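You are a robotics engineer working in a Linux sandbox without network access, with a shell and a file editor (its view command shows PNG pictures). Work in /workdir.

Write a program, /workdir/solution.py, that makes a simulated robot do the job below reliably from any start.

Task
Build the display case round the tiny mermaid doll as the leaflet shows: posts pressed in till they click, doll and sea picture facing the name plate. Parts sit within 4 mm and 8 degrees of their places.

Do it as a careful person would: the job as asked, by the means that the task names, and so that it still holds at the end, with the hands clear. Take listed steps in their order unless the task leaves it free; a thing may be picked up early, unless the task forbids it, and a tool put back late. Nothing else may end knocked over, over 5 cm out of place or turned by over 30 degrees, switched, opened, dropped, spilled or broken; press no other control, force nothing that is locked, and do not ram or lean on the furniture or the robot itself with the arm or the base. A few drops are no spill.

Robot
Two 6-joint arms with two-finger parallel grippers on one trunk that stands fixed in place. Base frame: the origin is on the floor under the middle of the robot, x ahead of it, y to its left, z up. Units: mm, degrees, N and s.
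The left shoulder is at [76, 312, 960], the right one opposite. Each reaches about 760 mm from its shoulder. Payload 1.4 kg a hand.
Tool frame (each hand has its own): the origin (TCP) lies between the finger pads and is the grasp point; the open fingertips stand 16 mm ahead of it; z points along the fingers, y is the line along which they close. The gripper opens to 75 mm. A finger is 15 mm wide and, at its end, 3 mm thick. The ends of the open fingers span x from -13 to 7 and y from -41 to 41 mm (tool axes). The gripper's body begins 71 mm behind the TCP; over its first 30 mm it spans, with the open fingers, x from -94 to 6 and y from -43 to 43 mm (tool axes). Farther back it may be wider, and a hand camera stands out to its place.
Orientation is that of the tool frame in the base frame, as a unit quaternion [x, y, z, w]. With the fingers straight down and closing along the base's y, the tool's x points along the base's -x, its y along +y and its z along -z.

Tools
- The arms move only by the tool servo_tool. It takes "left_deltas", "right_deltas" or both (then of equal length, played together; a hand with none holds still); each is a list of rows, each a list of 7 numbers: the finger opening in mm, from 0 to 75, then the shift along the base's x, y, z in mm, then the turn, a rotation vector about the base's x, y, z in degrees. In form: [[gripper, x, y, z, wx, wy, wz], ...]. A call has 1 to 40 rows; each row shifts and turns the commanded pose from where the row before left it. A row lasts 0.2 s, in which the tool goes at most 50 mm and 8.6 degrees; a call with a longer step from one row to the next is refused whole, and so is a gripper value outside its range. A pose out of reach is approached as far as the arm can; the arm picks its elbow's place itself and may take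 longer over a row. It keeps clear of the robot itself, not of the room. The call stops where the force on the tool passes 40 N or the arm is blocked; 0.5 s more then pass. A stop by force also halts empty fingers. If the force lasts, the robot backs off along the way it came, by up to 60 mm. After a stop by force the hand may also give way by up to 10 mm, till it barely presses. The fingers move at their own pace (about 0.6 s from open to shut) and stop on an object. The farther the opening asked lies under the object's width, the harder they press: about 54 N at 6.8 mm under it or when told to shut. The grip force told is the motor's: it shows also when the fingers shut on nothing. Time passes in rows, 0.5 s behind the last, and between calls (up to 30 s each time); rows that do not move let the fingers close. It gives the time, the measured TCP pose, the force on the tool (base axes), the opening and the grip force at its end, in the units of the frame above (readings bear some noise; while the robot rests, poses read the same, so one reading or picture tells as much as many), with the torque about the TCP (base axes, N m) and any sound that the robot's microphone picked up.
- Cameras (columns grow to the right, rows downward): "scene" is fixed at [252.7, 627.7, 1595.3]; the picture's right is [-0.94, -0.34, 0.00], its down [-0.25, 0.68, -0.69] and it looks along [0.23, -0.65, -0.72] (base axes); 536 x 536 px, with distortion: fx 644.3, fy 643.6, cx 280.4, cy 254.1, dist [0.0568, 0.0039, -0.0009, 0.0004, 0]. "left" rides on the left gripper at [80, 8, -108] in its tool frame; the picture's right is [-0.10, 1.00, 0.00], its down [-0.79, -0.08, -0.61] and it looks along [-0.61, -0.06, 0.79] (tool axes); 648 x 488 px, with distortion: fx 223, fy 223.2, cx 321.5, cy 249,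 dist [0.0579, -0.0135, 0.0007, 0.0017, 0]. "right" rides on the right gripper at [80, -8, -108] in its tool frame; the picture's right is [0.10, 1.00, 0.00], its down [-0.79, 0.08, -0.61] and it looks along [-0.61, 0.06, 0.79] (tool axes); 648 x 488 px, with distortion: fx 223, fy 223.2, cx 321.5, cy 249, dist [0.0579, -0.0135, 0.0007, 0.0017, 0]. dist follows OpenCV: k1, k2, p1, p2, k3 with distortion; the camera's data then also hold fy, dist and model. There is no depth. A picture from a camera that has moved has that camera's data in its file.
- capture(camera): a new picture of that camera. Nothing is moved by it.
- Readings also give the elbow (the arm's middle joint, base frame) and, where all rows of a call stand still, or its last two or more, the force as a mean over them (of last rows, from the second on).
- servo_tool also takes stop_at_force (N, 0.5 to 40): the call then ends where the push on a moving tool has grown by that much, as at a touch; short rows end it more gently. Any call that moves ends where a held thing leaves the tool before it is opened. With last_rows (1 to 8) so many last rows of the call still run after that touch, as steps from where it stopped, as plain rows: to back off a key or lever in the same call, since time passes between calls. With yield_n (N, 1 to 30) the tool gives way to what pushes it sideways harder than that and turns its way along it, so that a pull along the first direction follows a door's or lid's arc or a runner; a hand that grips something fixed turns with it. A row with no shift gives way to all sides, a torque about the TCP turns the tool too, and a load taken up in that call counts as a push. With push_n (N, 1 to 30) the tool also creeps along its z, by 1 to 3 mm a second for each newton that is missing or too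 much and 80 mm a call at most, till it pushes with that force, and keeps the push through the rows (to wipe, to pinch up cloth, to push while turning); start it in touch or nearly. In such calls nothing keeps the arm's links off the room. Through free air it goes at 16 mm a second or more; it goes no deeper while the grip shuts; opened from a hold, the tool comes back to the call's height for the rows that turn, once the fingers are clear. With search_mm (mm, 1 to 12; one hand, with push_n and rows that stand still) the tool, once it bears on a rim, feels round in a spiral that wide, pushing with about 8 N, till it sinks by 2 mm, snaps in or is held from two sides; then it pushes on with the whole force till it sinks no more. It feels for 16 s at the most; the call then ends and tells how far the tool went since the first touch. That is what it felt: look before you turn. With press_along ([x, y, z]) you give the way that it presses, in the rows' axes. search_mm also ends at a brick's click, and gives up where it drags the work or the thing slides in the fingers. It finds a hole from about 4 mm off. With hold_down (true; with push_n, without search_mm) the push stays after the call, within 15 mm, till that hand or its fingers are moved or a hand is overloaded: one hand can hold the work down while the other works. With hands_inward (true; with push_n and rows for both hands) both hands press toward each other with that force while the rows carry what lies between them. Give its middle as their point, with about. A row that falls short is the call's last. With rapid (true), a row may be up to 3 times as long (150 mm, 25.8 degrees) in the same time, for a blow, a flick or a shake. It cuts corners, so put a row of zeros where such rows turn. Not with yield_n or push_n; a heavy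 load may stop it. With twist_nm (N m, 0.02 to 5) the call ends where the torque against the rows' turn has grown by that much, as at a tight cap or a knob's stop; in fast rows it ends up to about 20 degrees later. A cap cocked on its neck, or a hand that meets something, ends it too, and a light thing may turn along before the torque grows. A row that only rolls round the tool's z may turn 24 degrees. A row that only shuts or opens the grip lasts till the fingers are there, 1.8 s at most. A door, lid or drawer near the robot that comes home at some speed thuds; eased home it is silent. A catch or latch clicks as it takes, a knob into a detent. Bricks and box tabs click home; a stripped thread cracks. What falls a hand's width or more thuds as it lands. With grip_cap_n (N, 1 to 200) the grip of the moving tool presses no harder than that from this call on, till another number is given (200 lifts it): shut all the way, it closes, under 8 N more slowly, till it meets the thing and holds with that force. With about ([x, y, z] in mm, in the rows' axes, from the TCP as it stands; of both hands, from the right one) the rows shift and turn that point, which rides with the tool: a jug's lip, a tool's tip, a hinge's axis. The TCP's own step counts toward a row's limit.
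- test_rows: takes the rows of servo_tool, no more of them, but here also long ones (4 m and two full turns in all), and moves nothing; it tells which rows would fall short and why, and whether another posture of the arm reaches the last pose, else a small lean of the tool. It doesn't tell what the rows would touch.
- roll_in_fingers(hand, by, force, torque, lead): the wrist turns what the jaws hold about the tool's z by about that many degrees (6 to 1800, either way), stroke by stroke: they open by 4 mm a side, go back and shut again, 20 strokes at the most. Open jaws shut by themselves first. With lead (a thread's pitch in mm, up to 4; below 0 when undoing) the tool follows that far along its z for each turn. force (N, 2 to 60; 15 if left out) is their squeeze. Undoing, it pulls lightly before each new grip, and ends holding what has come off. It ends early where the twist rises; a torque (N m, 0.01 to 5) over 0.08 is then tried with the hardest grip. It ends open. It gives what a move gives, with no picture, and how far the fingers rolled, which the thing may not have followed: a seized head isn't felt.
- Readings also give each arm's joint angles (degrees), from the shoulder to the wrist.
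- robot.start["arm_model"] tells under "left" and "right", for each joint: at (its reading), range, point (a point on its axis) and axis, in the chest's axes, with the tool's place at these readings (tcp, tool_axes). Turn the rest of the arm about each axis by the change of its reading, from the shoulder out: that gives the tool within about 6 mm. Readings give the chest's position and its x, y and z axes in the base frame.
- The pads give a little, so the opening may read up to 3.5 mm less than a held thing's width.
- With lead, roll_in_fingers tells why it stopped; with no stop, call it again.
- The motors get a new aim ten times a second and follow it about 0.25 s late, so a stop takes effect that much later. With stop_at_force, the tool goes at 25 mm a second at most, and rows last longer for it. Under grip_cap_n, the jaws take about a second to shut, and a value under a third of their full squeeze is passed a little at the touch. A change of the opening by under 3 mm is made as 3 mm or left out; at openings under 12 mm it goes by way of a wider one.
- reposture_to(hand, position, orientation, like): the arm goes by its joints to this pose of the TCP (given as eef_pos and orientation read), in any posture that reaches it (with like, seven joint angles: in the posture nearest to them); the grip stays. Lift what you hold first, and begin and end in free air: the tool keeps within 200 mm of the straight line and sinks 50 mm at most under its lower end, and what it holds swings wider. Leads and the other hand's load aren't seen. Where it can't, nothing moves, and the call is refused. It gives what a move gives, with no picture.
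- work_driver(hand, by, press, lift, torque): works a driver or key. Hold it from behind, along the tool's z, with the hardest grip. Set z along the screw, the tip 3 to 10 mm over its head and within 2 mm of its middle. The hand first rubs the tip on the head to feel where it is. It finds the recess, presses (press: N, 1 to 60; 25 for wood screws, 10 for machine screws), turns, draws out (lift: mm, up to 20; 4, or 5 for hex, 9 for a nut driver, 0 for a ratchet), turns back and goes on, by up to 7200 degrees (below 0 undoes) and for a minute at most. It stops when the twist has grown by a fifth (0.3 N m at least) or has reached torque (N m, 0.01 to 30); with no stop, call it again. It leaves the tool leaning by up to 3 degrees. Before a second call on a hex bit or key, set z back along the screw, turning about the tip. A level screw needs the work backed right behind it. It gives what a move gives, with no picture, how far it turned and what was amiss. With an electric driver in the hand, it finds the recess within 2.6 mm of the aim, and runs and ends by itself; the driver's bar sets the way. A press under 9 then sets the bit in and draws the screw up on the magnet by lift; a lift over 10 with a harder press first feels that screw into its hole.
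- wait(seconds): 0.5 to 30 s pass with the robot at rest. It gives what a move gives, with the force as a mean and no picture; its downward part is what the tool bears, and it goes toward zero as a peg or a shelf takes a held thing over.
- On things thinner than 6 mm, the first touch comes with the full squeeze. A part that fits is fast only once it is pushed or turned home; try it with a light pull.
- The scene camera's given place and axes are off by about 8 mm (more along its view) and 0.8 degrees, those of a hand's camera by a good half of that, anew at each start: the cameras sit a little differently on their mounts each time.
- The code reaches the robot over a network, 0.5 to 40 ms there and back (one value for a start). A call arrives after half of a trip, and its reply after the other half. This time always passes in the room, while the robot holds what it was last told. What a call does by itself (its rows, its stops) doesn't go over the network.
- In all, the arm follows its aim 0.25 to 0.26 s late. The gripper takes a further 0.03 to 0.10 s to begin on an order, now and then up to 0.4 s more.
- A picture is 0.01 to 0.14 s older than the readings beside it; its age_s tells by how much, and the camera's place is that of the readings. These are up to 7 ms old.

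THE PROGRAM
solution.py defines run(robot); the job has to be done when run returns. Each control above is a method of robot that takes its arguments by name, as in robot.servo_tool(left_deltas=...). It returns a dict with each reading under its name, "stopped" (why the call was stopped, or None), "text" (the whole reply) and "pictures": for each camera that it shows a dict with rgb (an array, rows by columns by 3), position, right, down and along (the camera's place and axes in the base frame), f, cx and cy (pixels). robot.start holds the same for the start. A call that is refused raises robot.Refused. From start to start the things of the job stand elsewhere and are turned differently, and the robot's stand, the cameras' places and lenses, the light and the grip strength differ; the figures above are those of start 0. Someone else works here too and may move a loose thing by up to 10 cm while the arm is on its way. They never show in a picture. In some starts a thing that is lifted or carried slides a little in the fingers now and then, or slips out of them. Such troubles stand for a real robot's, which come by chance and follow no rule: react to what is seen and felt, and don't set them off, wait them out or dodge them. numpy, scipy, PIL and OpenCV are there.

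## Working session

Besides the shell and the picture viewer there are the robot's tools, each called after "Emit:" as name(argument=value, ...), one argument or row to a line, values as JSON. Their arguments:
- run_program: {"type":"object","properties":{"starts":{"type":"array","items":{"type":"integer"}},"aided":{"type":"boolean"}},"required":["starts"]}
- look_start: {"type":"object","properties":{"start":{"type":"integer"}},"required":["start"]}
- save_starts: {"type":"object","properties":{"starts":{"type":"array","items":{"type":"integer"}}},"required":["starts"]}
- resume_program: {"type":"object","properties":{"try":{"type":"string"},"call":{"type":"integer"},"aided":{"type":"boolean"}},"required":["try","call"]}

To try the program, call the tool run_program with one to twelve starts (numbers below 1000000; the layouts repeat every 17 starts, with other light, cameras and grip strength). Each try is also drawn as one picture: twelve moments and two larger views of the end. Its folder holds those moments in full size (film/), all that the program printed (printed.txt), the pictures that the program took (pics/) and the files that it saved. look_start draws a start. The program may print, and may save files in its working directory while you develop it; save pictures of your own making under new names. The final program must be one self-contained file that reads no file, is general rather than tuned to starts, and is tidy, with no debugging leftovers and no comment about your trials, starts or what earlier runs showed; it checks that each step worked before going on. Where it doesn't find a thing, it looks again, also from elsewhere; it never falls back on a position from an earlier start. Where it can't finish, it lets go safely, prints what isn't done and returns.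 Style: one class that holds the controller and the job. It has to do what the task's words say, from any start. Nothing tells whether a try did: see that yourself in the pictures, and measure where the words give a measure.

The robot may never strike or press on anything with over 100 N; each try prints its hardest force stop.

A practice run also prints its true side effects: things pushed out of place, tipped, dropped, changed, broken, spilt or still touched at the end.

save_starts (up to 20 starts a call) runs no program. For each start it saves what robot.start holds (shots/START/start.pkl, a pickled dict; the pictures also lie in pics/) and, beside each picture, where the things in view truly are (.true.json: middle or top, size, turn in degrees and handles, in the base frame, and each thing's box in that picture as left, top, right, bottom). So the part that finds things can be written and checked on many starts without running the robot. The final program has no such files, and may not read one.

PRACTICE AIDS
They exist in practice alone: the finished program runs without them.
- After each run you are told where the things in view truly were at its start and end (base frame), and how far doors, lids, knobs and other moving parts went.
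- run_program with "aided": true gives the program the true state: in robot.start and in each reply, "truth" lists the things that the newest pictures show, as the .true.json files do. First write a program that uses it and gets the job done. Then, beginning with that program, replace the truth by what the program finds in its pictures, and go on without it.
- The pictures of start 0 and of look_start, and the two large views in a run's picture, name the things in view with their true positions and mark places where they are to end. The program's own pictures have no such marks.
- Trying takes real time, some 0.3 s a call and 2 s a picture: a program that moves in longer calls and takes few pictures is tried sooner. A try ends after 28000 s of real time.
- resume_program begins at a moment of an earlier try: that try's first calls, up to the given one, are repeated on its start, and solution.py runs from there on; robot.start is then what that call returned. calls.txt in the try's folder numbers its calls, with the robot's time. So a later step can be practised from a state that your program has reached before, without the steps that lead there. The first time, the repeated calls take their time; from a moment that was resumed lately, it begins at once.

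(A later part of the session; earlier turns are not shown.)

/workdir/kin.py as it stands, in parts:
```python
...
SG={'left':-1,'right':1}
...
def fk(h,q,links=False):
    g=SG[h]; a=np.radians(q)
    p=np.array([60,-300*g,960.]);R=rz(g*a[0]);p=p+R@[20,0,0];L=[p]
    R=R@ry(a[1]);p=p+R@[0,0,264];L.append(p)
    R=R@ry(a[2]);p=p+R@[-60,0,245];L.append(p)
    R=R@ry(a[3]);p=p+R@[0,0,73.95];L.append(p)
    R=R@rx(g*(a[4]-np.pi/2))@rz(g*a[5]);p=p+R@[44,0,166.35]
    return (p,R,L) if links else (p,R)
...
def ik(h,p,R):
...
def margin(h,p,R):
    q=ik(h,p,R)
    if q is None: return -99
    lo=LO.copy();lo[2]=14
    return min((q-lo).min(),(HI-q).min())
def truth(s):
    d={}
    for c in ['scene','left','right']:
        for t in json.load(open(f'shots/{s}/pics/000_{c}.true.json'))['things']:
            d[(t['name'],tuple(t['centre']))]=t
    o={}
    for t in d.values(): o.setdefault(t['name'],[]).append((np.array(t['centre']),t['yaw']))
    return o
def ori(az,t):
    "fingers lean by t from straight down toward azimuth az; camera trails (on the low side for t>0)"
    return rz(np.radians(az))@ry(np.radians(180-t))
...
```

```bash
cd /workdir
cat > dev.py <<'E'
import pickle
class Dev:
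    def __init__(s,robot):
        s.r=robot;s.last=robot.start;s.log=[];s.op={'left':75,'right':75}
        s.cmd={h:s.pose(h) for h in SG}
    def pose(s,h):
        return np.array(s.last[h+'_eef_pos']),Ro.from_quat(s.last[h+'_orientation']).as_matrix()
    def q(s,h): return np.delete(s.last[h+'_joint angles'],2)
    def send(s,h,rows,**k):
        for i in range(0,len(rows),40):
            s.last=s.r.servo_tool(**{h+'_deltas':rows[i:i+40]},**k)
            if s.last['stopped']: print('STOP',s.last['stopped']);break
        return s.last
    def rows(s,h,poses):
        p0,R0=s.cmd[h];out=[]
        for p,R in poses:
            out.append([float(s.op[h])]+list(map(float,p-p0))+list(map(float,Ro.from_matrix(R@R0.T).as_rotvec(degrees=True))));p0,R0=p,R
        s.cmd[h]=(p0,R0);return out
    def line(s,h,p,R=None,v=30,**k):
        p0,R0=s.cmd[h];R=R0 if R is None else R;p=np.array(p,float)
        w=Ro.from_matrix(R@R0.T).as_rotvec();n=int(max(np.linalg.norm(p-p0)/v,np.degrees(np.linalg.norm(w))/7))+1
        s.send(h,s.rows(h,[(p0+(p-p0)*u,Ro.from_rotvec(w*u).as_matrix()@R0) for u in np.arange(1,n+1)/n]),**k);s.rep(h)
    def joint(s,h,p,R):
        q0=ik(h,*s.cmd[h]);q1=ik(h,np.array(p,float),R);assert q1 is not None and margin(h,np.array(p,float),R)>0,(p,q1)
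        for n in range(1,200):
            P=[fk(h,q0+(q1-q0)*u) for u in np.arange(n+1)/n]
            if all(np.linalg.norm(a[0]-b[0])<35 and Ro.from_matrix(a[1]@b[1].T).magnitude()<np.radians(8) for a,b in zip(P,P[1:])):break
        print('minz',min(a[0][2] for a in P))
        s.send(h,s.rows(h,P[1:]));s.rep(h)
    def rep(s,h):
        p,R=s.pose(h);pc,Rc=s.cmd[h]
        print(f"t={s.last['time']} {h} p={p} err={(p-pc).round(1)} rot={Ro.from_matrix(R@Rc.T).as_rotvec(degrees=True).round(1)} F={s.last[h+'_force']} open={s.last[h+'_opening']} g={s.last[h+'_gripper_force']}",[l for l in s.last['text'].split('\n') if not l.startswith(('left','right','time','chest'))])
    def grip(s,h,o,n=1,**k):
        s.op[h]=o;s.send(h,[[o,0,0,0,0,0,0]]*n,**k);s.rep(h)
    def cap(s,c,tag=''):
        r=s.r.capture(camera=c);d=dict(r['pictures'][c]);d.update(cam=c,tag=tag,truth=r.get('truth'),read={k:v for k,v in s.last.items() if k not in('pictures','text','arm_model')})
        s.log.append(d);return d
    def save(s): pickle.dump(s.log,open('log.pkl','wb'))
E
cat > mk.sh <<'E'
#!/bin/bash
# mk.sh probe.py : builds solution.py from kin + dev + probe
(sed '/^def truth/,/^    return o/d; /^if __name__/,$d' kin.py; cat dev.py; cat $1) > solution.py
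E
chmod +x mk.sh
cat > p1.py <<'E'
def run(robot):
    d=Dev(robot)
    try:
        for h in SG:
            d.cap(h,'start')
        d.cap('scene')
        h='right'
        for p,az,t in [([440,-120,930],0,20),([470,-115,900],0,35),([500,-115,890],0,10),([450,0,900],30,25),([470,20,820],45,35),([450,0,810],0,35),([450,0,900],0,35),([400,-130,900],0,10),([380,-130,860],0,10),([380,-130,930],0,10),([560,-120,920],10,45),([330,-300,980],0,20)]:
            p=np.array(p,float)
            if margin(h,p,ori(az,t))<1: print('skip',p);continue
            d.joint(h,p,ori(az,t));d.line(h,p);d.cap(h)
        h='left'
        for p,az,t in [([400,300,950],-30,20),([450,180,910],-10,20),([500,160,890],-90,25),([450,20,900],-40,40),([470,0,820],-50,40),([450,20,920],-40,40),([330,400,980],0,20)]:
            p=np.array(p,float)
            if margin(h,p,ori(az,t))<1: print('skip',p);continue
            d.joint(h,p,ori(az,t));d.line(h,p);d.cap(h)
        for o in (50,30,16,3,0):
            d.grip(h,o,3);d.cap(h,f'open{o}')
    finally: d.save()
E
./mk.sh p1.py
```

```text
(no output)
```

Emit:
run_program(
  starts=[0],
)

```text
start 0: the program ran to its end; ended at 52 s after 70 calls; force stops 0; side effects: none; picture: runs/003_start0/film.png
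truly, at the start (base frame, mm): case plinth middle [434.0, 11.0, 741.0], turned -99.0 degrees; sea backdrop middle [563.0, 155.0, 791.0], turned -97.0 degrees; clear pane middle [518.0, 160.0, 791.0], turned -97.0 degrees; clear pane middle [474.0, 165.0, 791.0], turned -97.0 degrees; clear pane middle [429.0, 171.0, 791.0], turned -97.0 degrees; tiny mermaid doll middle [354.0, -130.0, 778.0], turned -67.0 degrees; case lid middle [612.0, -113.0, 749.0], turned -99.0 degrees; grooved post middle [452.0, -93.0, 800.0], turned -89.0 degrees; grooved post middle [508.0, -92.0, 800.0], turned -89.0 degrees; grooved post middle [453.0, -137.0, 800.0], turned -89.0 degrees; grooved post middle [509.0, -136.0, 800.0], turned -89.0 degrees; post block middle [480.0, -115.0, 739.0], turned -89.0 degrees; photo printer middle [579.0, 487.0, 783.0], turned -9.0 degrees; closed laptop middle [550.0, 393.0, 738.0], turned -9.0 degrees; slotted block middle [496.0, 163.0, 740.0], turned -97.0 degrees
truly, at the end (base frame, mm): case plinth middle [434.0, 11.0, 741.0], turned -99.0 degrees; sea backdrop middle [563.0, 155.0, 791.0], turned -97.0 degrees; clear pane middle [518.0, 160.0, 791.0], turned -97.0 degrees; clear pane middle [474.0, 165.0, 791.0], turned -97.0 degrees; clear pane middle [429.0, 171.0, 791.0], turned -97.0 degrees; tiny mermaid doll middle [354.0, -130.0, 778.0], turned -67.0 degrees; case lid middle [612.0, -113.0, 749.0], turned -99.0 degrees; grooved post middle [452.0, -93.0, 800.0], turned -89.0 degrees; grooved post middle [508.0, -92.0, 800.0], turned -89.0 degrees; grooved post middle [453.0, -137.0, 800.0], turned -89.0 degrees; grooved post middle [509.0, -136.0, 800.0], turned -89.0 degrees; closed laptop middle [550.0, 393.0, 738.0],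 turned -9.0 degrees; photo printer middle [579.0, 487.0, 783.0], turned -9.0 degrees; post block middle [480.0, -115.0, 739.0], turned -89.0 degrees; slotted block middle [496.0, 163.0, 740.0], turned -97.0 degrees
81. ] err=[12.6  0.2  1. ] rot=[-0.7 -1.9 -0.5] F=[3.0, 0.9, 2.6] open=75.1 g=0.1 []
t=25.9 right p=[ 337.2 -299.5  979.9] err=[ 7.2  0.5 -0.1] rot=[-0.5 -0.8 -0.1] F=[4.0, 2.2, 2.1] open=75.1 g=0.1 []
minz 949.5950036919792
t=27.9 left p=[397.2 305.6 946.7] err=[-2.8  5.6 -3.3] rot=[ 1.1  1.9 -0. ] F=[5.5, 0.7, 1.4] open=75.1 g=0.0 []
t=28.6 left p=[400.  303.2 945.9] err=[ 0.   3.2 -4.1] rot=[0.9 1.2 0.1] F=[6.3, 1.1, 1.4] open=75.1 g=0.0 []
minz 910.0
t=30.1 left p=[440.  182.  909.8] err=[-10.    2.   -0.2] rot=[-0.4  1.6 -2.7] F=[-7.3, 3.3, -2.0] open=75.1 g=0.1 []
t=30.9 left p=[443.6 181.8 911.5] err=[-6.4  1.8  1.5] rot=[-0.2  0.9 -0.4] F=[-8.1, 3.7, -1.6] open=75.1 g=0.0 []
minz 890.0000000000001
t=33.6 left p=[499.2 160.3 893.6] err=[-0.8  0.3  3.6] rot=[ 1.  -0.5  2.3] F=[-9.4, 0.4, -1.6] open=75.1 g=0.0 []
t=34.4 left p=[499.1 158.9 893.9] err=[-0.9 -1.1  3.9] rot=[ 0.4 -1.   0.2] F=[-8.8, 0.3, -0.9] open=75.1 g=0.0 []
minz 888.1267137463933
t=36.6 left p=[446.6  23.3 890.2] err=[-3.4  3.3 -9.8] rot=[ 1.4  1.9 -2. ] F=[7.6, -4.7, -0.7] open=75.1 g=0.0 []
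t=37.3 left p=[448.5  22.1 891. ] err=[-1.5  2.1 -9. ] rot=[ 0.5  1.7 -0.5] F=[6.5, -3.6, -0.5] open=75.1 g=0.0 []
minz 820.0
t=38.5 left p=[459.6   7.  818.8] err=[-10.4   7.   -1.2] rot=[1.6 1.7 1.8] F=[-3.3, 1.9, 1.9] open=75.1 g=0.0 []
t=39.2 left p=[463.4   2.6 821.5] err=[-6.6  2.6  1.5] rot=[0.6 0.5 0.8] F=[-5.0, 2.3, 2.1] open=75.1 g=0.1 []
minz 819.9999999999999
t=40.4 left p=[455.7  17.4 915.9] err=[ 5.7 -2.6 -4.1] rot=[-1.  -1.3 -1.4] F=[-0.6, 1.4, -2.2] open=75.1 g=0.1 []
t=41.1 left p=[449.9  22.1 911.9] err=[-0.1  2.1 -8.1] rot=[ 0.2  0.6 -0.6] F=[-0.6, 2.6, -2.9] open=75.1 g=0.1 []
minz 919.9999999999998
t=44.7 left p=[338.1 402.3 979.1] err=[ 8.1  2.3 -0.9] rot=[ 1.  -1.1  0.9] F=[4.4, 1.5, 2.2] open=75.1 g=0.1 []
t=45.4 left p=[335.9 401.5 978.1] err=[ 5.9  1.5 -1.9] rot=[ 0.7 -0.5  0.7] F=[5.6, 0.8, 2.2] open=75.1 g=0.0 []
t=46.8 left p=[335.8 401.5 978. ] err=[ 5.8  1.5 -2. ] rot=[ 0.7 -0.5  0.7] F=[5.5, 1.4, 1.7] open=50.0 g=0.1 []
t=48.1 left p=[335.7 401.5 977.9] err=[ 5.7  1.5 -2.1] rot=[ 0.7 -0.5  0.7] F=[5.1, 1.9, 2.4] open=30.1 g=0.1 []
t=49.5 left p=[335.5 401.5 977.9] err=[ 5.5  1.5 -2.1] rot=[ 0.7 -0.5  0.7] F=[5.1, 1.4, 2.9] open=16.0 g=0.0 []
t=50.8 left p=[335.4 401.4 977.8] err=[ 5.4  1.4 -2.2] rot=[ 0.7 -0.5  0.7] F=[5.3, 0.9, 1.9] open=4.0 g=0.0 []
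t=52.0 left p=[335.2 401.4 977.7] err=[ 5.2  1.4 -2.3] rot=[ 0.7 -0.5  0.7] F=[6.0, 1.4, 1.6] open=0.0 g=41.9 []
```

```bash
cd /workdir; ls runs/003_start0 runs/003_start0/pics | tr '\n' ' '; head -32 runs/003_start0/printed.txt | grep -v minz | cut -c1-110; cat > vw.py <<'E'
import cv2,numpy as np,pickle,glob
def load(r):
    return pickle.load(open(glob.glob(f'runs/{r:03d}_*/**/log.pkl',recursive=True)[0],'rb'))
def sheet(ims,cols,name='v/a.png'):
    h=max(i.shape[0] for i in ims);w=max(i.shape[1] for i in ims)
    rows=(len(ims)+cols-1)//cols;o=np.zeros((rows*h,cols*w,3),np.uint8)
    for k,i in enumerate(ims): o[k//cols*h:k//cols*h+i.shape[0],k%cols*w:k%cols*w+i.shape[1]]=i
    cv2.imwrite(name,o[:,:,::-1])
def gam(i,g=0.6): return (255*(i/255.)**g).astype(np.uint8)
def crop(i,x0,y0,x1,y1,z): return cv2.resize(i[y0:y1,x0:x1],None,fx=z,fy=z,interpolation=cv2.INTER_CUBIC)
E
python3 -c "
from vw import *
L=load(3);print(len(L))
sheet([gam(L[i]['rgb'],.75) for i in (3,4,6,7,10,13)],3)
"
```

```text
runs/003_start0: calls.txt film film.png log.pkl pics printed.txt solution.py  runs/003_start0/pics: 000_left.json 000_left.png 000_right.json 000_right.png 000_scene.json 000_scene.png 001_left.json 001_left.png 002_right.json 002_right.png 003_scene.json 003_scene.png 006_right.json 006_right.png 009_right.json 009_right.png 013_right.json 013_right.png 016_right.json 016_right.png 019_right.json 019_right.png 023_right.json 023_right.png 026_right.json 026_right.png 029_right.json 029_right.png 033_right.json 033_right.png 036_right.json 036_right.png 040_right.json 040_right.png 043_right.json 043_right.png 047_left.json 047_left.png 050_left.json 050_left.png 054_left.json 054_left.png 057_left.json 057_left.png 061_left.json 061_left.png 064_left.json 064_left.png 068_left.json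 068_left.png 070_left.json 070_left.png 072_left.json 072_left.png 074_left.json 074_left.png 077_left.json 077_left.png 079_left.json 079_left.png t=1.3 right p=[ 430.4 -126.8  933.4] err=[-9.6 -6.8  3.4] rot=[0.2 2.3 0.6] F=[-3.9, -3.5, 0.8] open=75.1 g=0.
t=2.0 right p=[ 439.3 -124.9  934.5] err=[-0.7 -4.9  4.5] rot=[ 0.5 -0.   0.3] F=[-3.6, -3.9, 0.6] open=75.1 g
t=3.1 right p=[ 466.6 -117.6  890.8] err=[-3.4 -2.6 -9.2] rot=[-0.3  2.7 -0.3] F=[8.5, 3.2, -0.4] open=75.1 g=
t=3.9 right p=[ 470.5 -116.3  893.2] err=[ 0.5 -1.3 -6.8] rot=[ 0.3  1.4 -0.3] F=[6.9, 3.2, 0.2] open=75.1 g=0
t=5.2 right p=[ 512.4 -112.6  895.4] err=[12.4  2.4  5.4] rot=[ 0.4 -4.2 -0.4] F=[-8.0, -3.3, -1.9] open=75.1 
t=6.0 right p=[ 499.3 -115.5  895.6] err=[-0.7 -0.5  5.6] rot=[-0.1 -1.  -0.1] F=[-12.6, -5.8, -3.4] open=75.1
t=7.5 right p=[446.4  -4.6 889.5] err=[ -3.6  -4.6 -10.5] rot=[-1.7  2.3 -1.7] F=[6.4, 6.5, 2.1] open=75.1 g=0
t=8.2 right p=[ 4.496e+02 -4.000e-01  8.909e+02] err=[-0.4 -0.4 -9.1] rot=[-1.   1.1 -0.6] F=[8.1, 6.5, 0.4] o
t=9.4 right p=[463.6  15.3 826.3] err=[-6.4 -4.7  6.3] rot=[-1.6  1.6 -2. ] F=[-0.7, 0.6, 2.3] open=75.1 g=0.0
t=10.1 right p=[471.4  22.1 830.3] err=[ 1.4  2.1 10.3] rot=[-0.  -0.7 -0.6] F=[-0.1, 0.9, 3.4] open=75.1 g=0.
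t=11.9 right p=[455.4   6.1 814.5] err=[5.4 6.1 4.5] rot=[ 1.3 -0.2  2.7] F=[2.7, 1.5, 0.2] open=75.1 g=0.0 []
t=12.6 right p=[456.7   4.1 814.8] err=[6.7 4.1 4.8] rot=[ 1.6 -0.7  0.4] F=[2.7, 1.7, 1.0] open=75.1 g=0.1 []
t=13.8 right p=[454.7   4.1 892.5] err=[ 4.7  4.1 -7.5] rot=[ 1.1 -0.4  0.2] F=[1.3, -1.5, -2.0] open=75.1 g=0
t=14.5 right p=[448.8  -1.3 890.4] err=[-1.2 -1.3 -9.6] rot=[-0.2  1.   0.2] F=[0.4, -1.6, -2.0] open=75.1 g=0
t=16.0 right p=[ 410.5 -127.   895.5] err=[10.5  3.  -4.5] rot=[-0.8 -1.7 -1.2] F=[7.0, 3.2, 0.3] open=75.1 g=
t=16.8 right p=[ 405.3 -127.8  895.1] err=[ 5.3  2.2 -4.9] rot=[-0.4 -0.3 -0.5] F=[7.5, 3.1, -0.3] open=75.1 g
t=17.7 right p=[ 373.6 -137.1  854.7] err=[-6.4 -7.1 -5.3] rot=[-1.7  2.5 -0. ] F=[5.9, 2.2, -1.4] open=75.1 g
t=18.4 right p=[ 379.5 -133.4  856.3] err=[-0.5 -3.4 -3.7] rot=[-1.   0.9 -0.1] F=[6.6, 2.1, -0.8] open=75.1 g
t=19.6 right p=[ 384.8 -131.8  919.7] err=[  4.8  -1.8 -10.3] rot=[-0.3 -0.4 -0. ] F=[0.3, -1.7, -2.5] open=75
t=20.3 right p=[ 379.1 -134.6  920.1] err=[-0.9 -4.6 -9.9] rot=[-1.   0.9 -0.1] F=[-1.5, -1.7, -3.7] open=75.1
t=22.1 right p=[ 545.4 -120.1  916.7] err=[-14.6  -0.1  -3.3] rot=[ 0.3  2.9 -0.1] F=[-6.5, -2.9, -0.7] open=7
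27
```

View /workdir/v/a.png

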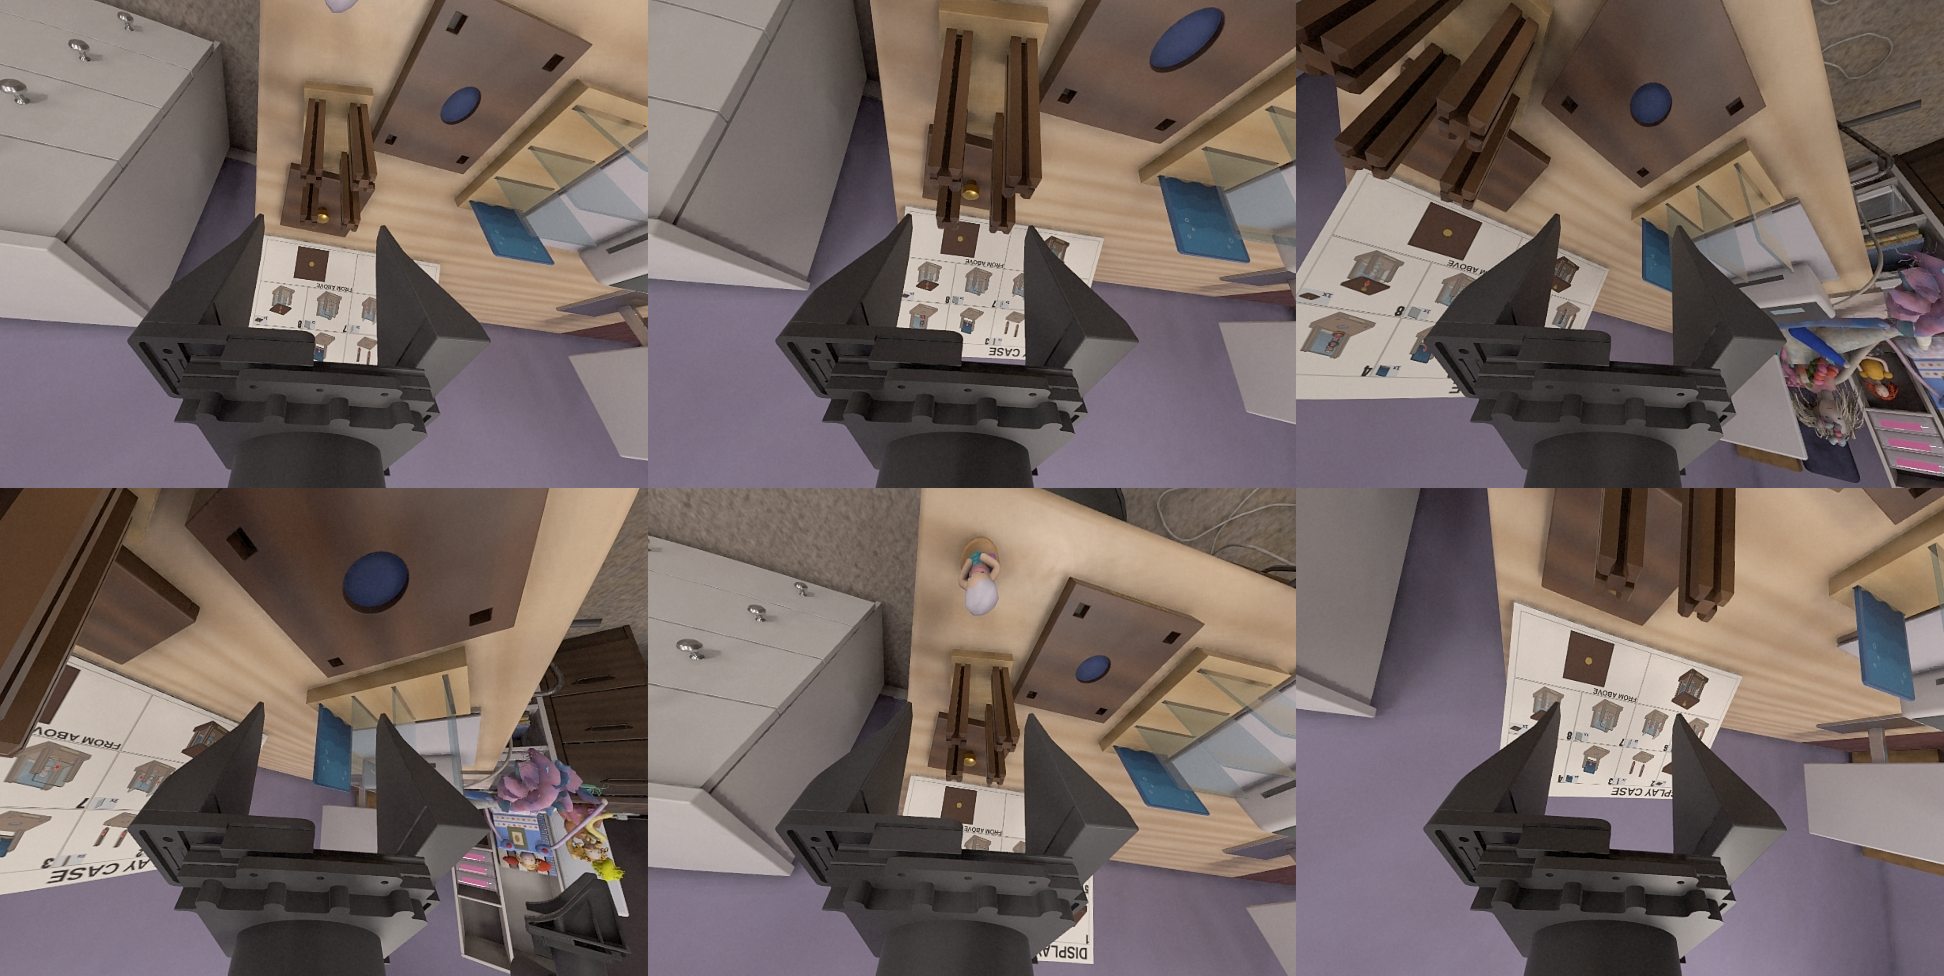

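```bash
cd /workdir; python3 -c "
from vw import *
L=load(3)
f=lambda i,*a:crop(gam(L[i]['rgb'],.55),*a)[::-1,::-1]
sheet([f(5,220,110,420,310,4),f(13,140,0,340,200,4),f(6,20,40,220,240,4),f(11,230,30,430,230,4)],2)
"
```

```text
(no output)
```

View /workdir/v/a.png

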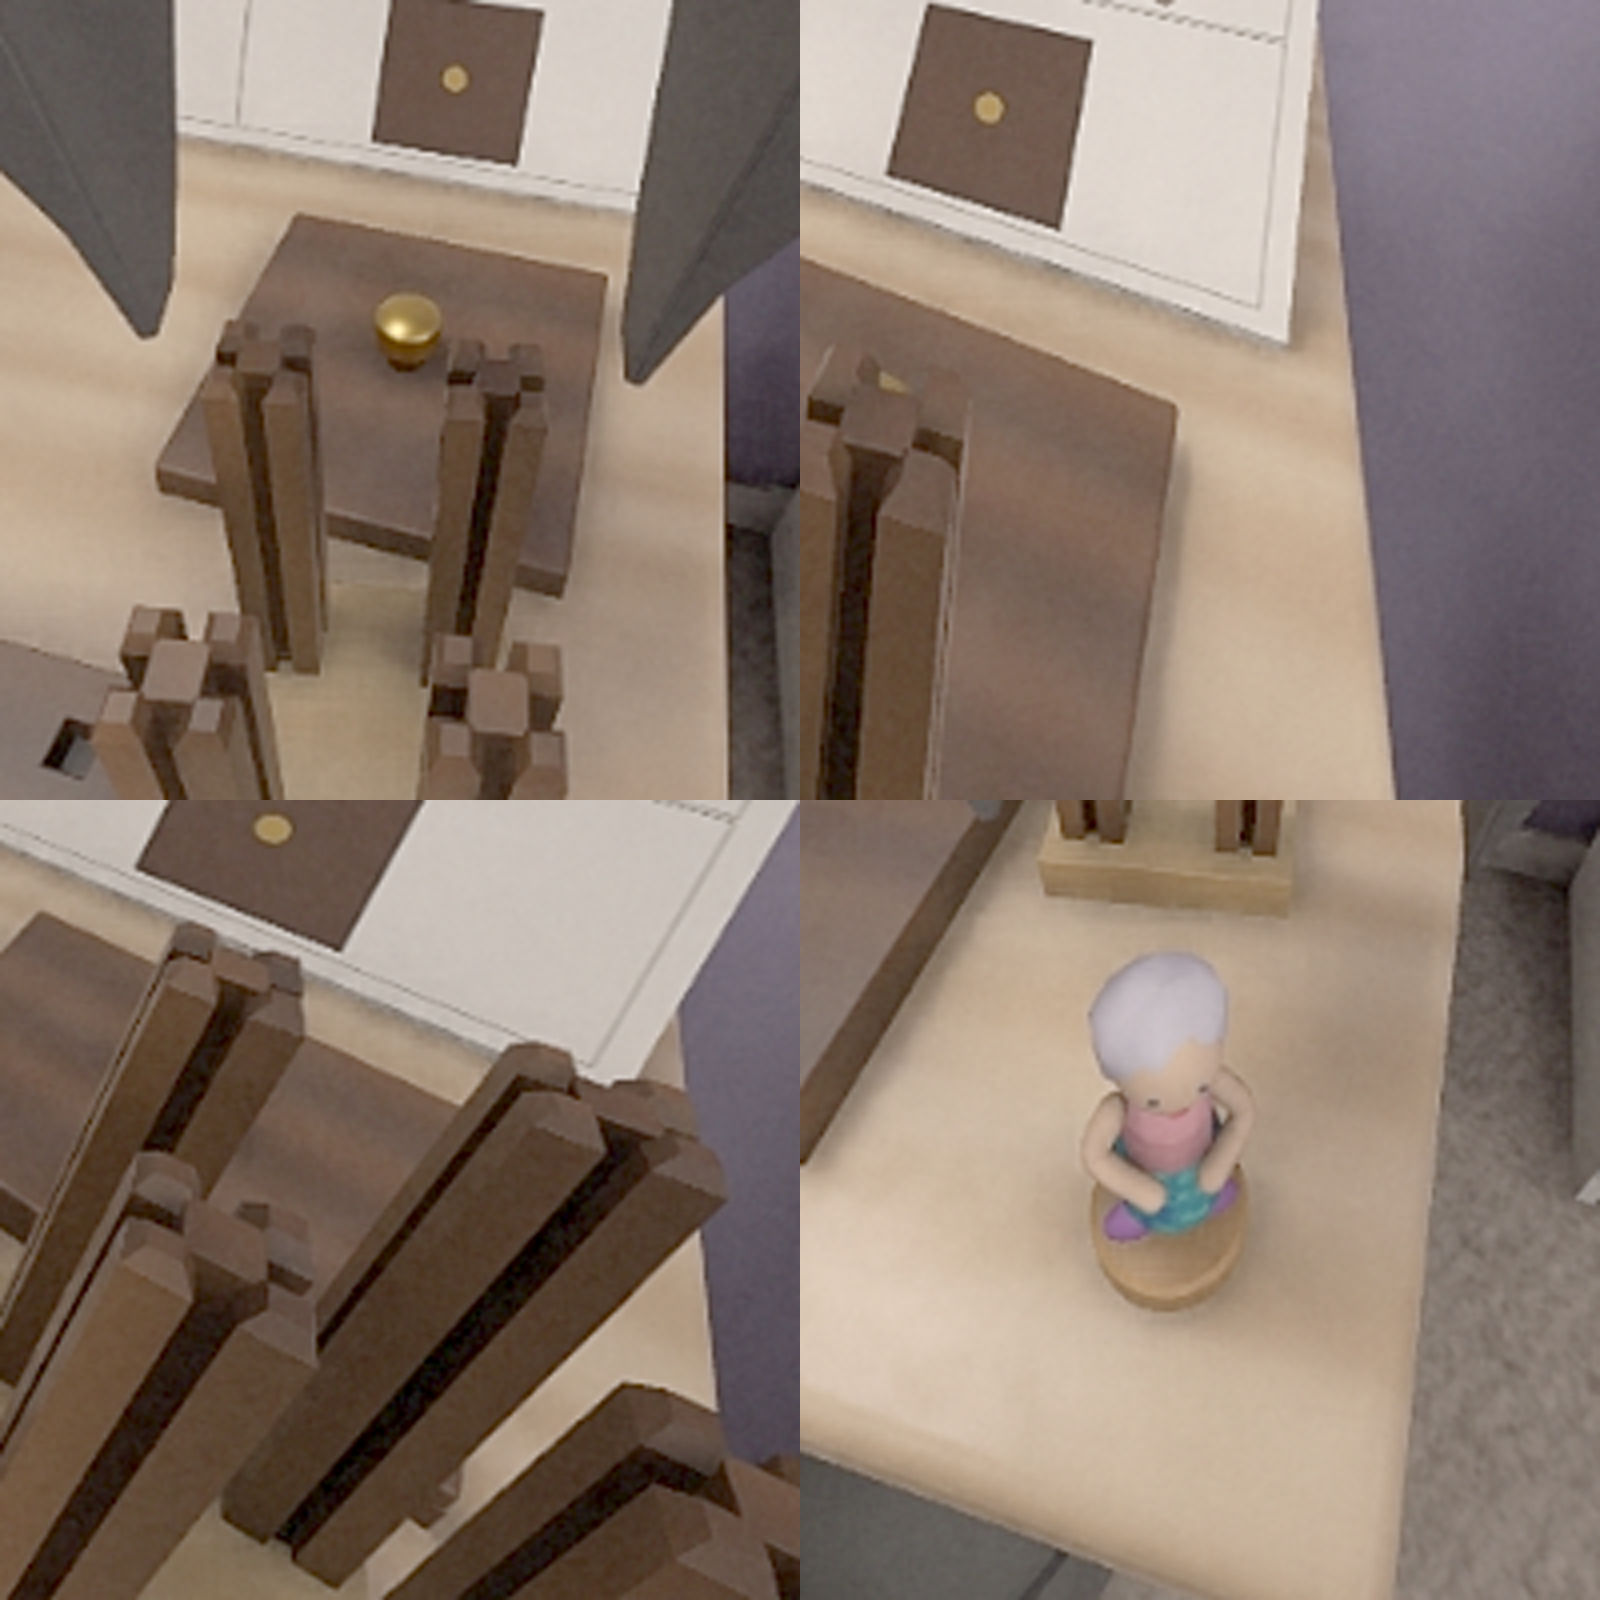

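```bash
cd /workdir
cat > p2.py <<'E'
def run(robot):
    d=Dev(robot);rng=np.random.default_rng(1);J=[]
    def rec(h,k): J.append((h,k,d.last['time'],ik(h,*d.cmd[h]),ik(h,*d.pose(h)),d.q(h),d.last[h+'_force'],d.last[h+'_torque']))
    def goq(h,q):
        q0=ik(h,*d.cmd[h])
        for n in range(1,200):
            P=[fk(h,q0+(q-q0)*u) for u in np.arange(n+1)/n]
            if all(np.linalg.norm(a[0]-b[0])<35 and Ro.from_matrix(a[1]@b[1].T).magnitude()<np.radians(8) for a,b in zip(P,P[1:])):break
        d.send(h,d.rows(h,P[1:]));rec(h,0)
        d.send(h,[[75,0,0,0,0,0,0]]*2);rec(h,1)
    try:
        for h,az0 in (('right',30),('left',-40)):
            q0=ik(h,np.array([430,0,940.]),ori(az0,20))
            goq(h,q0);d.cap(h)
            for j in range(6):
                for dq in (3,2,1,0,-1,-2,-3,-2,-1,0):
                    q=q0.copy();q[j]+=dq*(1 if j<3 else 1.5);goq(h,q)
                    if dq in(3,0,-3): d.cap(h,f'j{j} {dq}')
            n=0
            while n<22:
                p=np.array([rng.uniform(380,500),rng.uniform(-50,70),rng.uniform(925,990)]);R=ori(az0+rng.uniform(-70,70),rng.uniform(0,35))
                if margin(h,p,R)<4: continue
                goq(h,ik(h,p,R));d.cap(h,'rand');n+=1
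            goq(h,ik(h,np.array([330,-330*SG[h],980.]),ori(0,20)))
    finally: d.save();pickle.dump(J,open('J.pkl','wb'))
E
./mk.sh p2.py
```

```text
(no output)
```

Emit:
run_program(
  starts=[0,17],
)

```text
start 0: the program ran to its end; ended at 351 s after 430 calls; force stops 0; side effects: none; picture: runs/004_start0/film.png
truly, at the start (base frame, mm): case plinth middle [434.0, 11.0, 741.0], turned -99.0 degrees; sea backdrop middle [563.0, 155.0, 791.0], turned -97.0 degrees; clear pane middle [518.0, 160.0, 791.0], turned -97.0 degrees; clear pane middle [474.0, 165.0, 791.0], turned -97.0 degrees; clear pane middle [429.0, 171.0, 791.0], turned -97.0 degrees; tiny mermaid doll middle [354.0, -130.0, 778.0], turned -67.0 degrees; case lid middle [612.0, -113.0, 749.0], turned -99.0 degrees; grooved post middle [452.0, -93.0, 800.0], turned -89.0 degrees; grooved post middle [508.0, -92.0, 800.0], turned -89.0 degrees; grooved post middle [453.0, -137.0, 800.0], turned -89.0 degrees; grooved post middle [509.0, -136.0, 800.0], turned -89.0 degrees; post block middle [480.0, -115.0, 739.0], turned -89.0 degrees; photo printer middle [579.0, 487.0, 783.0], turned -9.0 degrees; closed laptop middle [550.0, 393.0, 738.0], turned -9.0 degrees; slotted block middle [496.0, 163.0, 740.0], turned -97.0 degrees
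truly, at the end (base frame, mm): case plinth middle [434.0, 11.0, 741.0], turned -99.0 degrees; sea backdrop middle [563.0, 155.0, 791.0], turned -97.0 degrees; clear pane middle [518.0, 160.0, 791.0], turned -97.0 degrees; clear pane middle [474.0, 165.0, 791.0], turned -97.0 degrees; clear pane middle [429.0, 171.0, 791.0], turned -97.0 degrees; tiny mermaid doll middle [354.0, -130.0, 778.0], turned -67.0 degrees; case lid middle [612.0, -113.0, 749.0], turned -99.0 degrees; grooved post middle [452.0, -93.0, 800.0], turned -89.0 degrees; grooved post middle [508.0, -92.0, 800.0], turned -89.0 degrees; grooved post middle [453.0, -137.0, 800.0], turned -89.0 degrees; grooved post middle [509.0, -136.0, 800.0], turned -89.0 degrees; closed laptop middle [550.0, 393.0, 738.0], turned -9.0 degrees; slotted block middle [496.0, 163.0, 740.0], turned -97.0 degrees; photo printer middle [579.0, 487.0, 783.0], turned -9.0 degrees; post block middle [480.0, -115.0, 739.0], turned -89.0 degrees

start 17: the program ran to its end; ended at 347 s after 430 calls; force stops 0; side effects: none; picture: runs/004_start17/film.png
truly, at the start (base frame, mm): case plinth middle [434.0, 11.0, 741.0], turned -99.0 degrees; sea backdrop middle [563.0, 155.0, 791.0], turned -97.0 degrees; clear pane middle [518.0, 160.0, 791.0], turned -97.0 degrees; clear pane middle [474.0, 165.0, 791.0], turned -97.0 degrees; clear pane middle [429.0, 171.0, 791.0], turned -97.0 degrees; tiny mermaid doll middle [354.0, -130.0, 778.0], turned -67.0 degrees; case lid middle [612.0, -113.0, 749.0], turned -99.0 degrees; grooved post middle [452.0, -93.0, 800.0], turned -89.0 degrees; grooved post middle [508.0, -92.0, 800.0], turned -89.0 degrees; grooved post middle [453.0, -137.0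, 800.0], turned -89.0 degrees; grooved post middle [509.0, -136.0, 800.0], turned -89.0 degrees; post block middle [480.0, -115.0, 739.0], turned -89.0 degrees; photo printer middle [579.0, 487.0, 783.0], turned -9.0 degrees; closed laptop middle [550.0, 393.0, 738.0], turned -9.0 degrees; slotted block middle [496.0, 163.0, 740.0], turned -97.0 degrees
truly, at the end (base frame, mm): case plinth middle [434.0, 11.0, 741.0], turned -99.0 degrees; sea backdrop middle [563.0, 155.0, 791.0], turned -97.0 degrees; clear pane middle [518.0, 160.0, 791.0], turned -97.0 degrees; clear pane middle [474.0, 165.0, 791.0], turned -97.0 degrees; clear pane middle [429.0, 171.0, 791.0], turned -97.0 degrees; tiny mermaid doll middle [354.0, -130.0, 778.0], turned -67.0 degrees; case lid middle [612.0, -113.0, 749.0], turned -99.0 degrees; grooved post middle [452.0, -93.0, 800.0], turned -89.0 degrees; grooved post middle [508.0, -92.0, 800.0], turned -89.0 degrees; grooved post middle [453.0, -137.0, 800.0], turned -89.0 degrees; grooved post middle [509.0, -136.0, 800.0], turned -89.0 degrees; closed laptop middle [550.0, 393.0, 738.0], turned -9.0 degrees; slotted block middle [496.0, 163.0, 740.0], turned -97.0 degrees; photo printer middle [579.0, 487.0, 783.0], turned -9.0 degrees; post block middle [480.0, -115.0, 739.0], turned -89.0 degrees
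```

```bash
cd /workdir; ls runs
```

```text
002_start0
003_start0
004_start0
004_start17
```

```bash
cd /workdir; python3 -c "
import pickle,numpy as np
np.set_printoptions(precision=2,suppress=True,linewidth=200)
for r in ['004_start0','004_start17']:
  J=pickle.load(open(f'runs/{r}/J.pkl','rb'))
  for h in ['right','left']:
    A=[j for j in J if j[0]==h]
    print(r,h)
    for j in range(6):
        S=A[2+j*20:2+j*20+20]
        print(' j',j,'e0',np.array([s[4][j]-s[3][j] for s in S[0::2]]),'e1',np.array([s[4][j]-s[3][j] for s in S[1::2]]))
    if r=='004_start0' and h=='right':
      for a,b,c in zip(A[121:-2:2],A[122::2],A[123::2]): print(' d',(c[3]-a[3]).round(0),'e1',c[4]-c[3])
"
```

```text
004_start0 right
 j 0 e0 [-0.33  0.5   0.31  0.33  0.24  0.42  0.41 -0.33 -0.39 -0.3 ] e1 [-0.16  0.4   0.28  0.24  0.23  0.28  0.38 -0.31 -0.33 -0.24]
 j 1 e0 [-1.1   0.01  0.91  1.76  2.25  1.94  2.23  0.95  0.05 -0.92] e1 [-1.08  0.04  0.92  1.72  2.24  1.85  1.94  0.93 -0.06 -0.93]
 j 2 e0 [ 0.07  0.95  0.12  1.28  1.37  1.34  0.52 -0.12 -0.13 -0.52] e1 [ 0.13  0.69  0.07  0.58  0.98  1.34  0.67 -0.48 -0.01 -0.5 ]
 j 3 e0 [-1.94  0.46  1.31  1.37  1.29  1.27  1.46 -0.46 -0.76 -1.13] e1 [-1.17  0.46  0.98  0.96  0.73  1.14  0.84 -0.47 -0.08 -0.66]
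 j 4 e0 [-1.64  0.72  0.89  0.92  0.84  0.95  0.81 -0.67 -0.97 -0.9 ] e1 [-0.79  0.72  0.67  0.61  0.48  0.6   0.56 -0.72 -0.68 -0.66]
 j 5 e0 [-1.44  0.64  0.88  0.9   0.84  0.87  0.96 -0.53 -0.74 -0.92] e1 [-0.76  0.63  0.48  0.53  0.47  0.64  0.56 -0.31 -0.24 -0.77]
 d [ -5.  10. -21.  24.   3.  36.] e1 [ 0.36 -1.17  0.77 -0.64 -0.65 -0.46]
 d [  -5.   -2.    5.  -10.  -38. -110.] e1 [ 0.55  0.96 -1.14  0.87  1.06  0.78]
 d [ 15.   0.   3.  -8.  60. 121.] e1 [-0.32  0.98 -1.56  1.39 -0.8  -0.44]
 d [-10. -11.  11.   0. -41. -90.] e1 [ 0.27  1.74 -1.1   0.07  0.71  0.44]
 d [ 12.  22. -37.  13.  34.  78.] e1 [-0.19  1.61 -4.78  2.21 -0.74 -0.5 ]
 d [ -2. -11.  17.  -0.   4.  15.] e1 [ 0.49  1.32 -1.12  0.82 -0.93 -0.33]
 d [-11. -27.  45. -31. -39. -85.] e1 [ 0.45  1.42 -0.95  0.87  0.98  0.65]
 d [ 1.  2. -2. -1. -7. -9.] e1 [ 0.04 -0.38  0.49  0.83  0.92  0.66]
 d [ 10.  13. -26.  21.  29.  57.] e1 [-0.31 -0.7   0.35 -0.45 -0.8  -0.6 ]
 d [ -1.  -8.  14. -14. -25. -52.] e1 [ 0.26  1.7  -1.35  1.1   1.26  0.63]
 d [ -4.  12. -18.  13.  38.  75.] e1 [ 0.35 -0.85  0.47 -0.46 -0.96 -0.52]
 d [  7.  15. -19.  15. -15. -12.] e1 [-0.25  0.37 -2.1   1.08  0.66  0.52]
 d [ -9. -25.  38. -26.   4. -11.] e1 [-0.1   1.57 -1.69  1.43 -0.61  0.48]
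 d [ -1.   9. -16.   3. -16. -33.] e1 [ 0.48 -0.62  0.03 -0.11  0.78  0.29]
 d [ -2. -11.  25.  -7.  -7. -19.] e1 [ 0.55  1.55 -0.75  0.59  0.93  0.62]
 d [  7.  10. -18.  14.  10.  19.] e1 [-0.03 -1.4   1.44 -0.86 -0.56 -0.42]
 d [-6.  7. -8.  8. 10. 46.] e1 [ 0.32 -1.08  0.91 -0.52 -0.54 -0.4 ]
 d [  5.  -8.   4. -12. -19. -61.] e1 [-0.33  1.92 -1.52  1.21  0.92  0.59]
 d [ 5.  5.  0. 12. 29. 91.] e1 [-0.27 -0.92 -0.49 -0.27 -0.5  -0.3 ]
 d [ -7.  -2.   3. -15.   4. -24.] e1 [ 0.26  0.81 -1.35  1.21 -0.66  0.67]
 d [ 9. -6.  3.  5.  8. 12.] e1 [ 0.09  1.23 -1.   -0.68 -1.15 -0.48]
 d [ -1.  22. -30.  10. -40. -85.] e1 [ 0.41 -1.52  1.4  -0.92  0.82  0.56]
 d [-52. -62.  77. -17.   9.  26.] e1 [ 0.4   0.62 -1.14  1.33 -0.25 -0.38]
004_start0 left
 j 0 e0 [-0.26  0.48  0.4   0.37  0.27  0.49  0.41 -0.35 -0.35 -0.16] e1 [-0.21  0.41  0.31  0.32  0.23  0.38  0.33 -0.28 -0.31 -0.2 ]
 j 1 e0 [-1.68 -0.68  0.34  1.19  1.39  1.54  1.57  0.45 -0.41 -1.42] e1 [-1.7  -0.68  0.34  1.21  1.29  0.96  1.45  0.45 -0.41 -1.41]
 j 2 e0 [-0.41  1.19  1.69  1.72  1.34  0.68  1.34  0.4   0.71 -0.36] e1 [0.2  1.19 1.17 1.63 1.46 0.89 1.3  0.2  0.46 0.19]
 j 3 e0 [-2.48  0.48  0.85  1.    0.93  0.82  0.93 -0.71 -1.43 -1.73] e1 [-1.14  0.47  0.59  0.89  0.38  0.39  0.74 -0.73 -1.   -1.36]
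 j 4 e0 [-1.19  0.57  0.84  0.97  1.    1.03  1.05 -0.57 -0.85 -0.92] e1 [-0.81  0.42  0.74  0.78  0.77  0.79  0.8  -0.45 -0.52 -0.79]
 j 5 e0 [-1.51  0.76  0.91  1.09  0.91  1.11  1.03 -0.45 -0.76 -0.49] e1 [-0.53  0.76  0.53  0.84  0.56  0.95  0.67 -0.44 -0.39 -0.38]
004_start17 right
 j 0 e0 [-0.24  0.44  0.34  0.48  0.38  0.38  0.26 -0.38 -0.27 -0.22] e1 [-0.07  0.24  0.28  0.36  0.31  0.27  0.26 -0.22 -0.12 -0.14]
 j 1 e0 [-1.59 -0.23  0.73  1.55  1.49  2.01  1.42  0.06 -1.   -0.98] e1 [-1.24 -0.32  0.75  1.36  1.54  1.89  1.02  0.04 -1.   -0.61]
 j 2 e0 [-0.89  0.4   0.67  0.18  0.27  0.53  0.9  -0.13 -0.41 -0.  ] e1 [-0.58  0.4   0.52  0.16  0.    0.67  0.84 -0.13 -0.66  0.06]
 j 3 e0 [-1.27  0.91  1.37  1.24  1.41  1.53  1.32 -0.48 -1.12 -1.2 ] e1 [-0.25  0.74  1.3   0.91  0.61  0.66  1.21 -0.46 -0.61 -0.53]
 j 4 e0 [-1.53  0.79  0.84  1.11  0.87  0.92  1.2  -0.44 -0.77 -0.93] e1 [-0.75  0.74  0.49  0.75  0.57  0.61  0.91 -0.44 -0.67 -0.56]
 j 5 e0 [-1.45  0.75  1.02  0.85  1.01  0.85  1.03 -0.64 -0.8  -0.5 ] e1 [-0.35  0.55  0.51  0.48  0.53  0.49  0.39 -0.49 -0.46 -0.5 ]
004_start17 left
 j 0 e0 [-0.6   0.32  0.45  0.08  0.32  0.25  0.19 -0.52 -0.48 -0.18] e1 [-0.35  0.3   0.37  0.02  0.2   0.2   0.13 -0.53 -0.38 -0.1 ]
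 j 1 e0 [-1.77 -0.73  0.32  1.35  1.42  1.17  1.52  0.46 -0.59 -1.46] e1 [-1.69 -0.71  0.32  1.14  1.26  1.    1.45  0.46 -0.59 -1.44]
 j 2 e0 [-0.12  0.93  0.84  1.35  1.42  1.62  1.26  0.34 -0.29 -0.31] e1 [ 0.17  0.89  0.8   1.26  1.37  1.31  1.26  0.37 -0.06 -0.15]
 j 3 e0 [-2.17  0.43  0.35  0.65  1.46  1.19  1.15 -0.65 -1.5  -1.19] e1 [-1.13  0.41 -0.05  0.36  0.7   0.78  0.84 -0.65 -1.18 -0.68]
 j 4 e0 [-1.8   0.44  1.12  1.12  1.01  1.28  1.14 -0.46 -0.77 -0.9 ] e1 [-0.79  0.44  0.84  0.76  0.76  0.8   0.75 -0.46 -0.53 -0.67]
 j 5 e0 [-1.29  0.94  0.96  0.98  1.08  1.12  1.11 -0.49 -0.6  -0.56] e1 [-0.55  0.84  0.5   0.62  0.59  0.74  0.92 -0.21 -0.38 -0.34]
```

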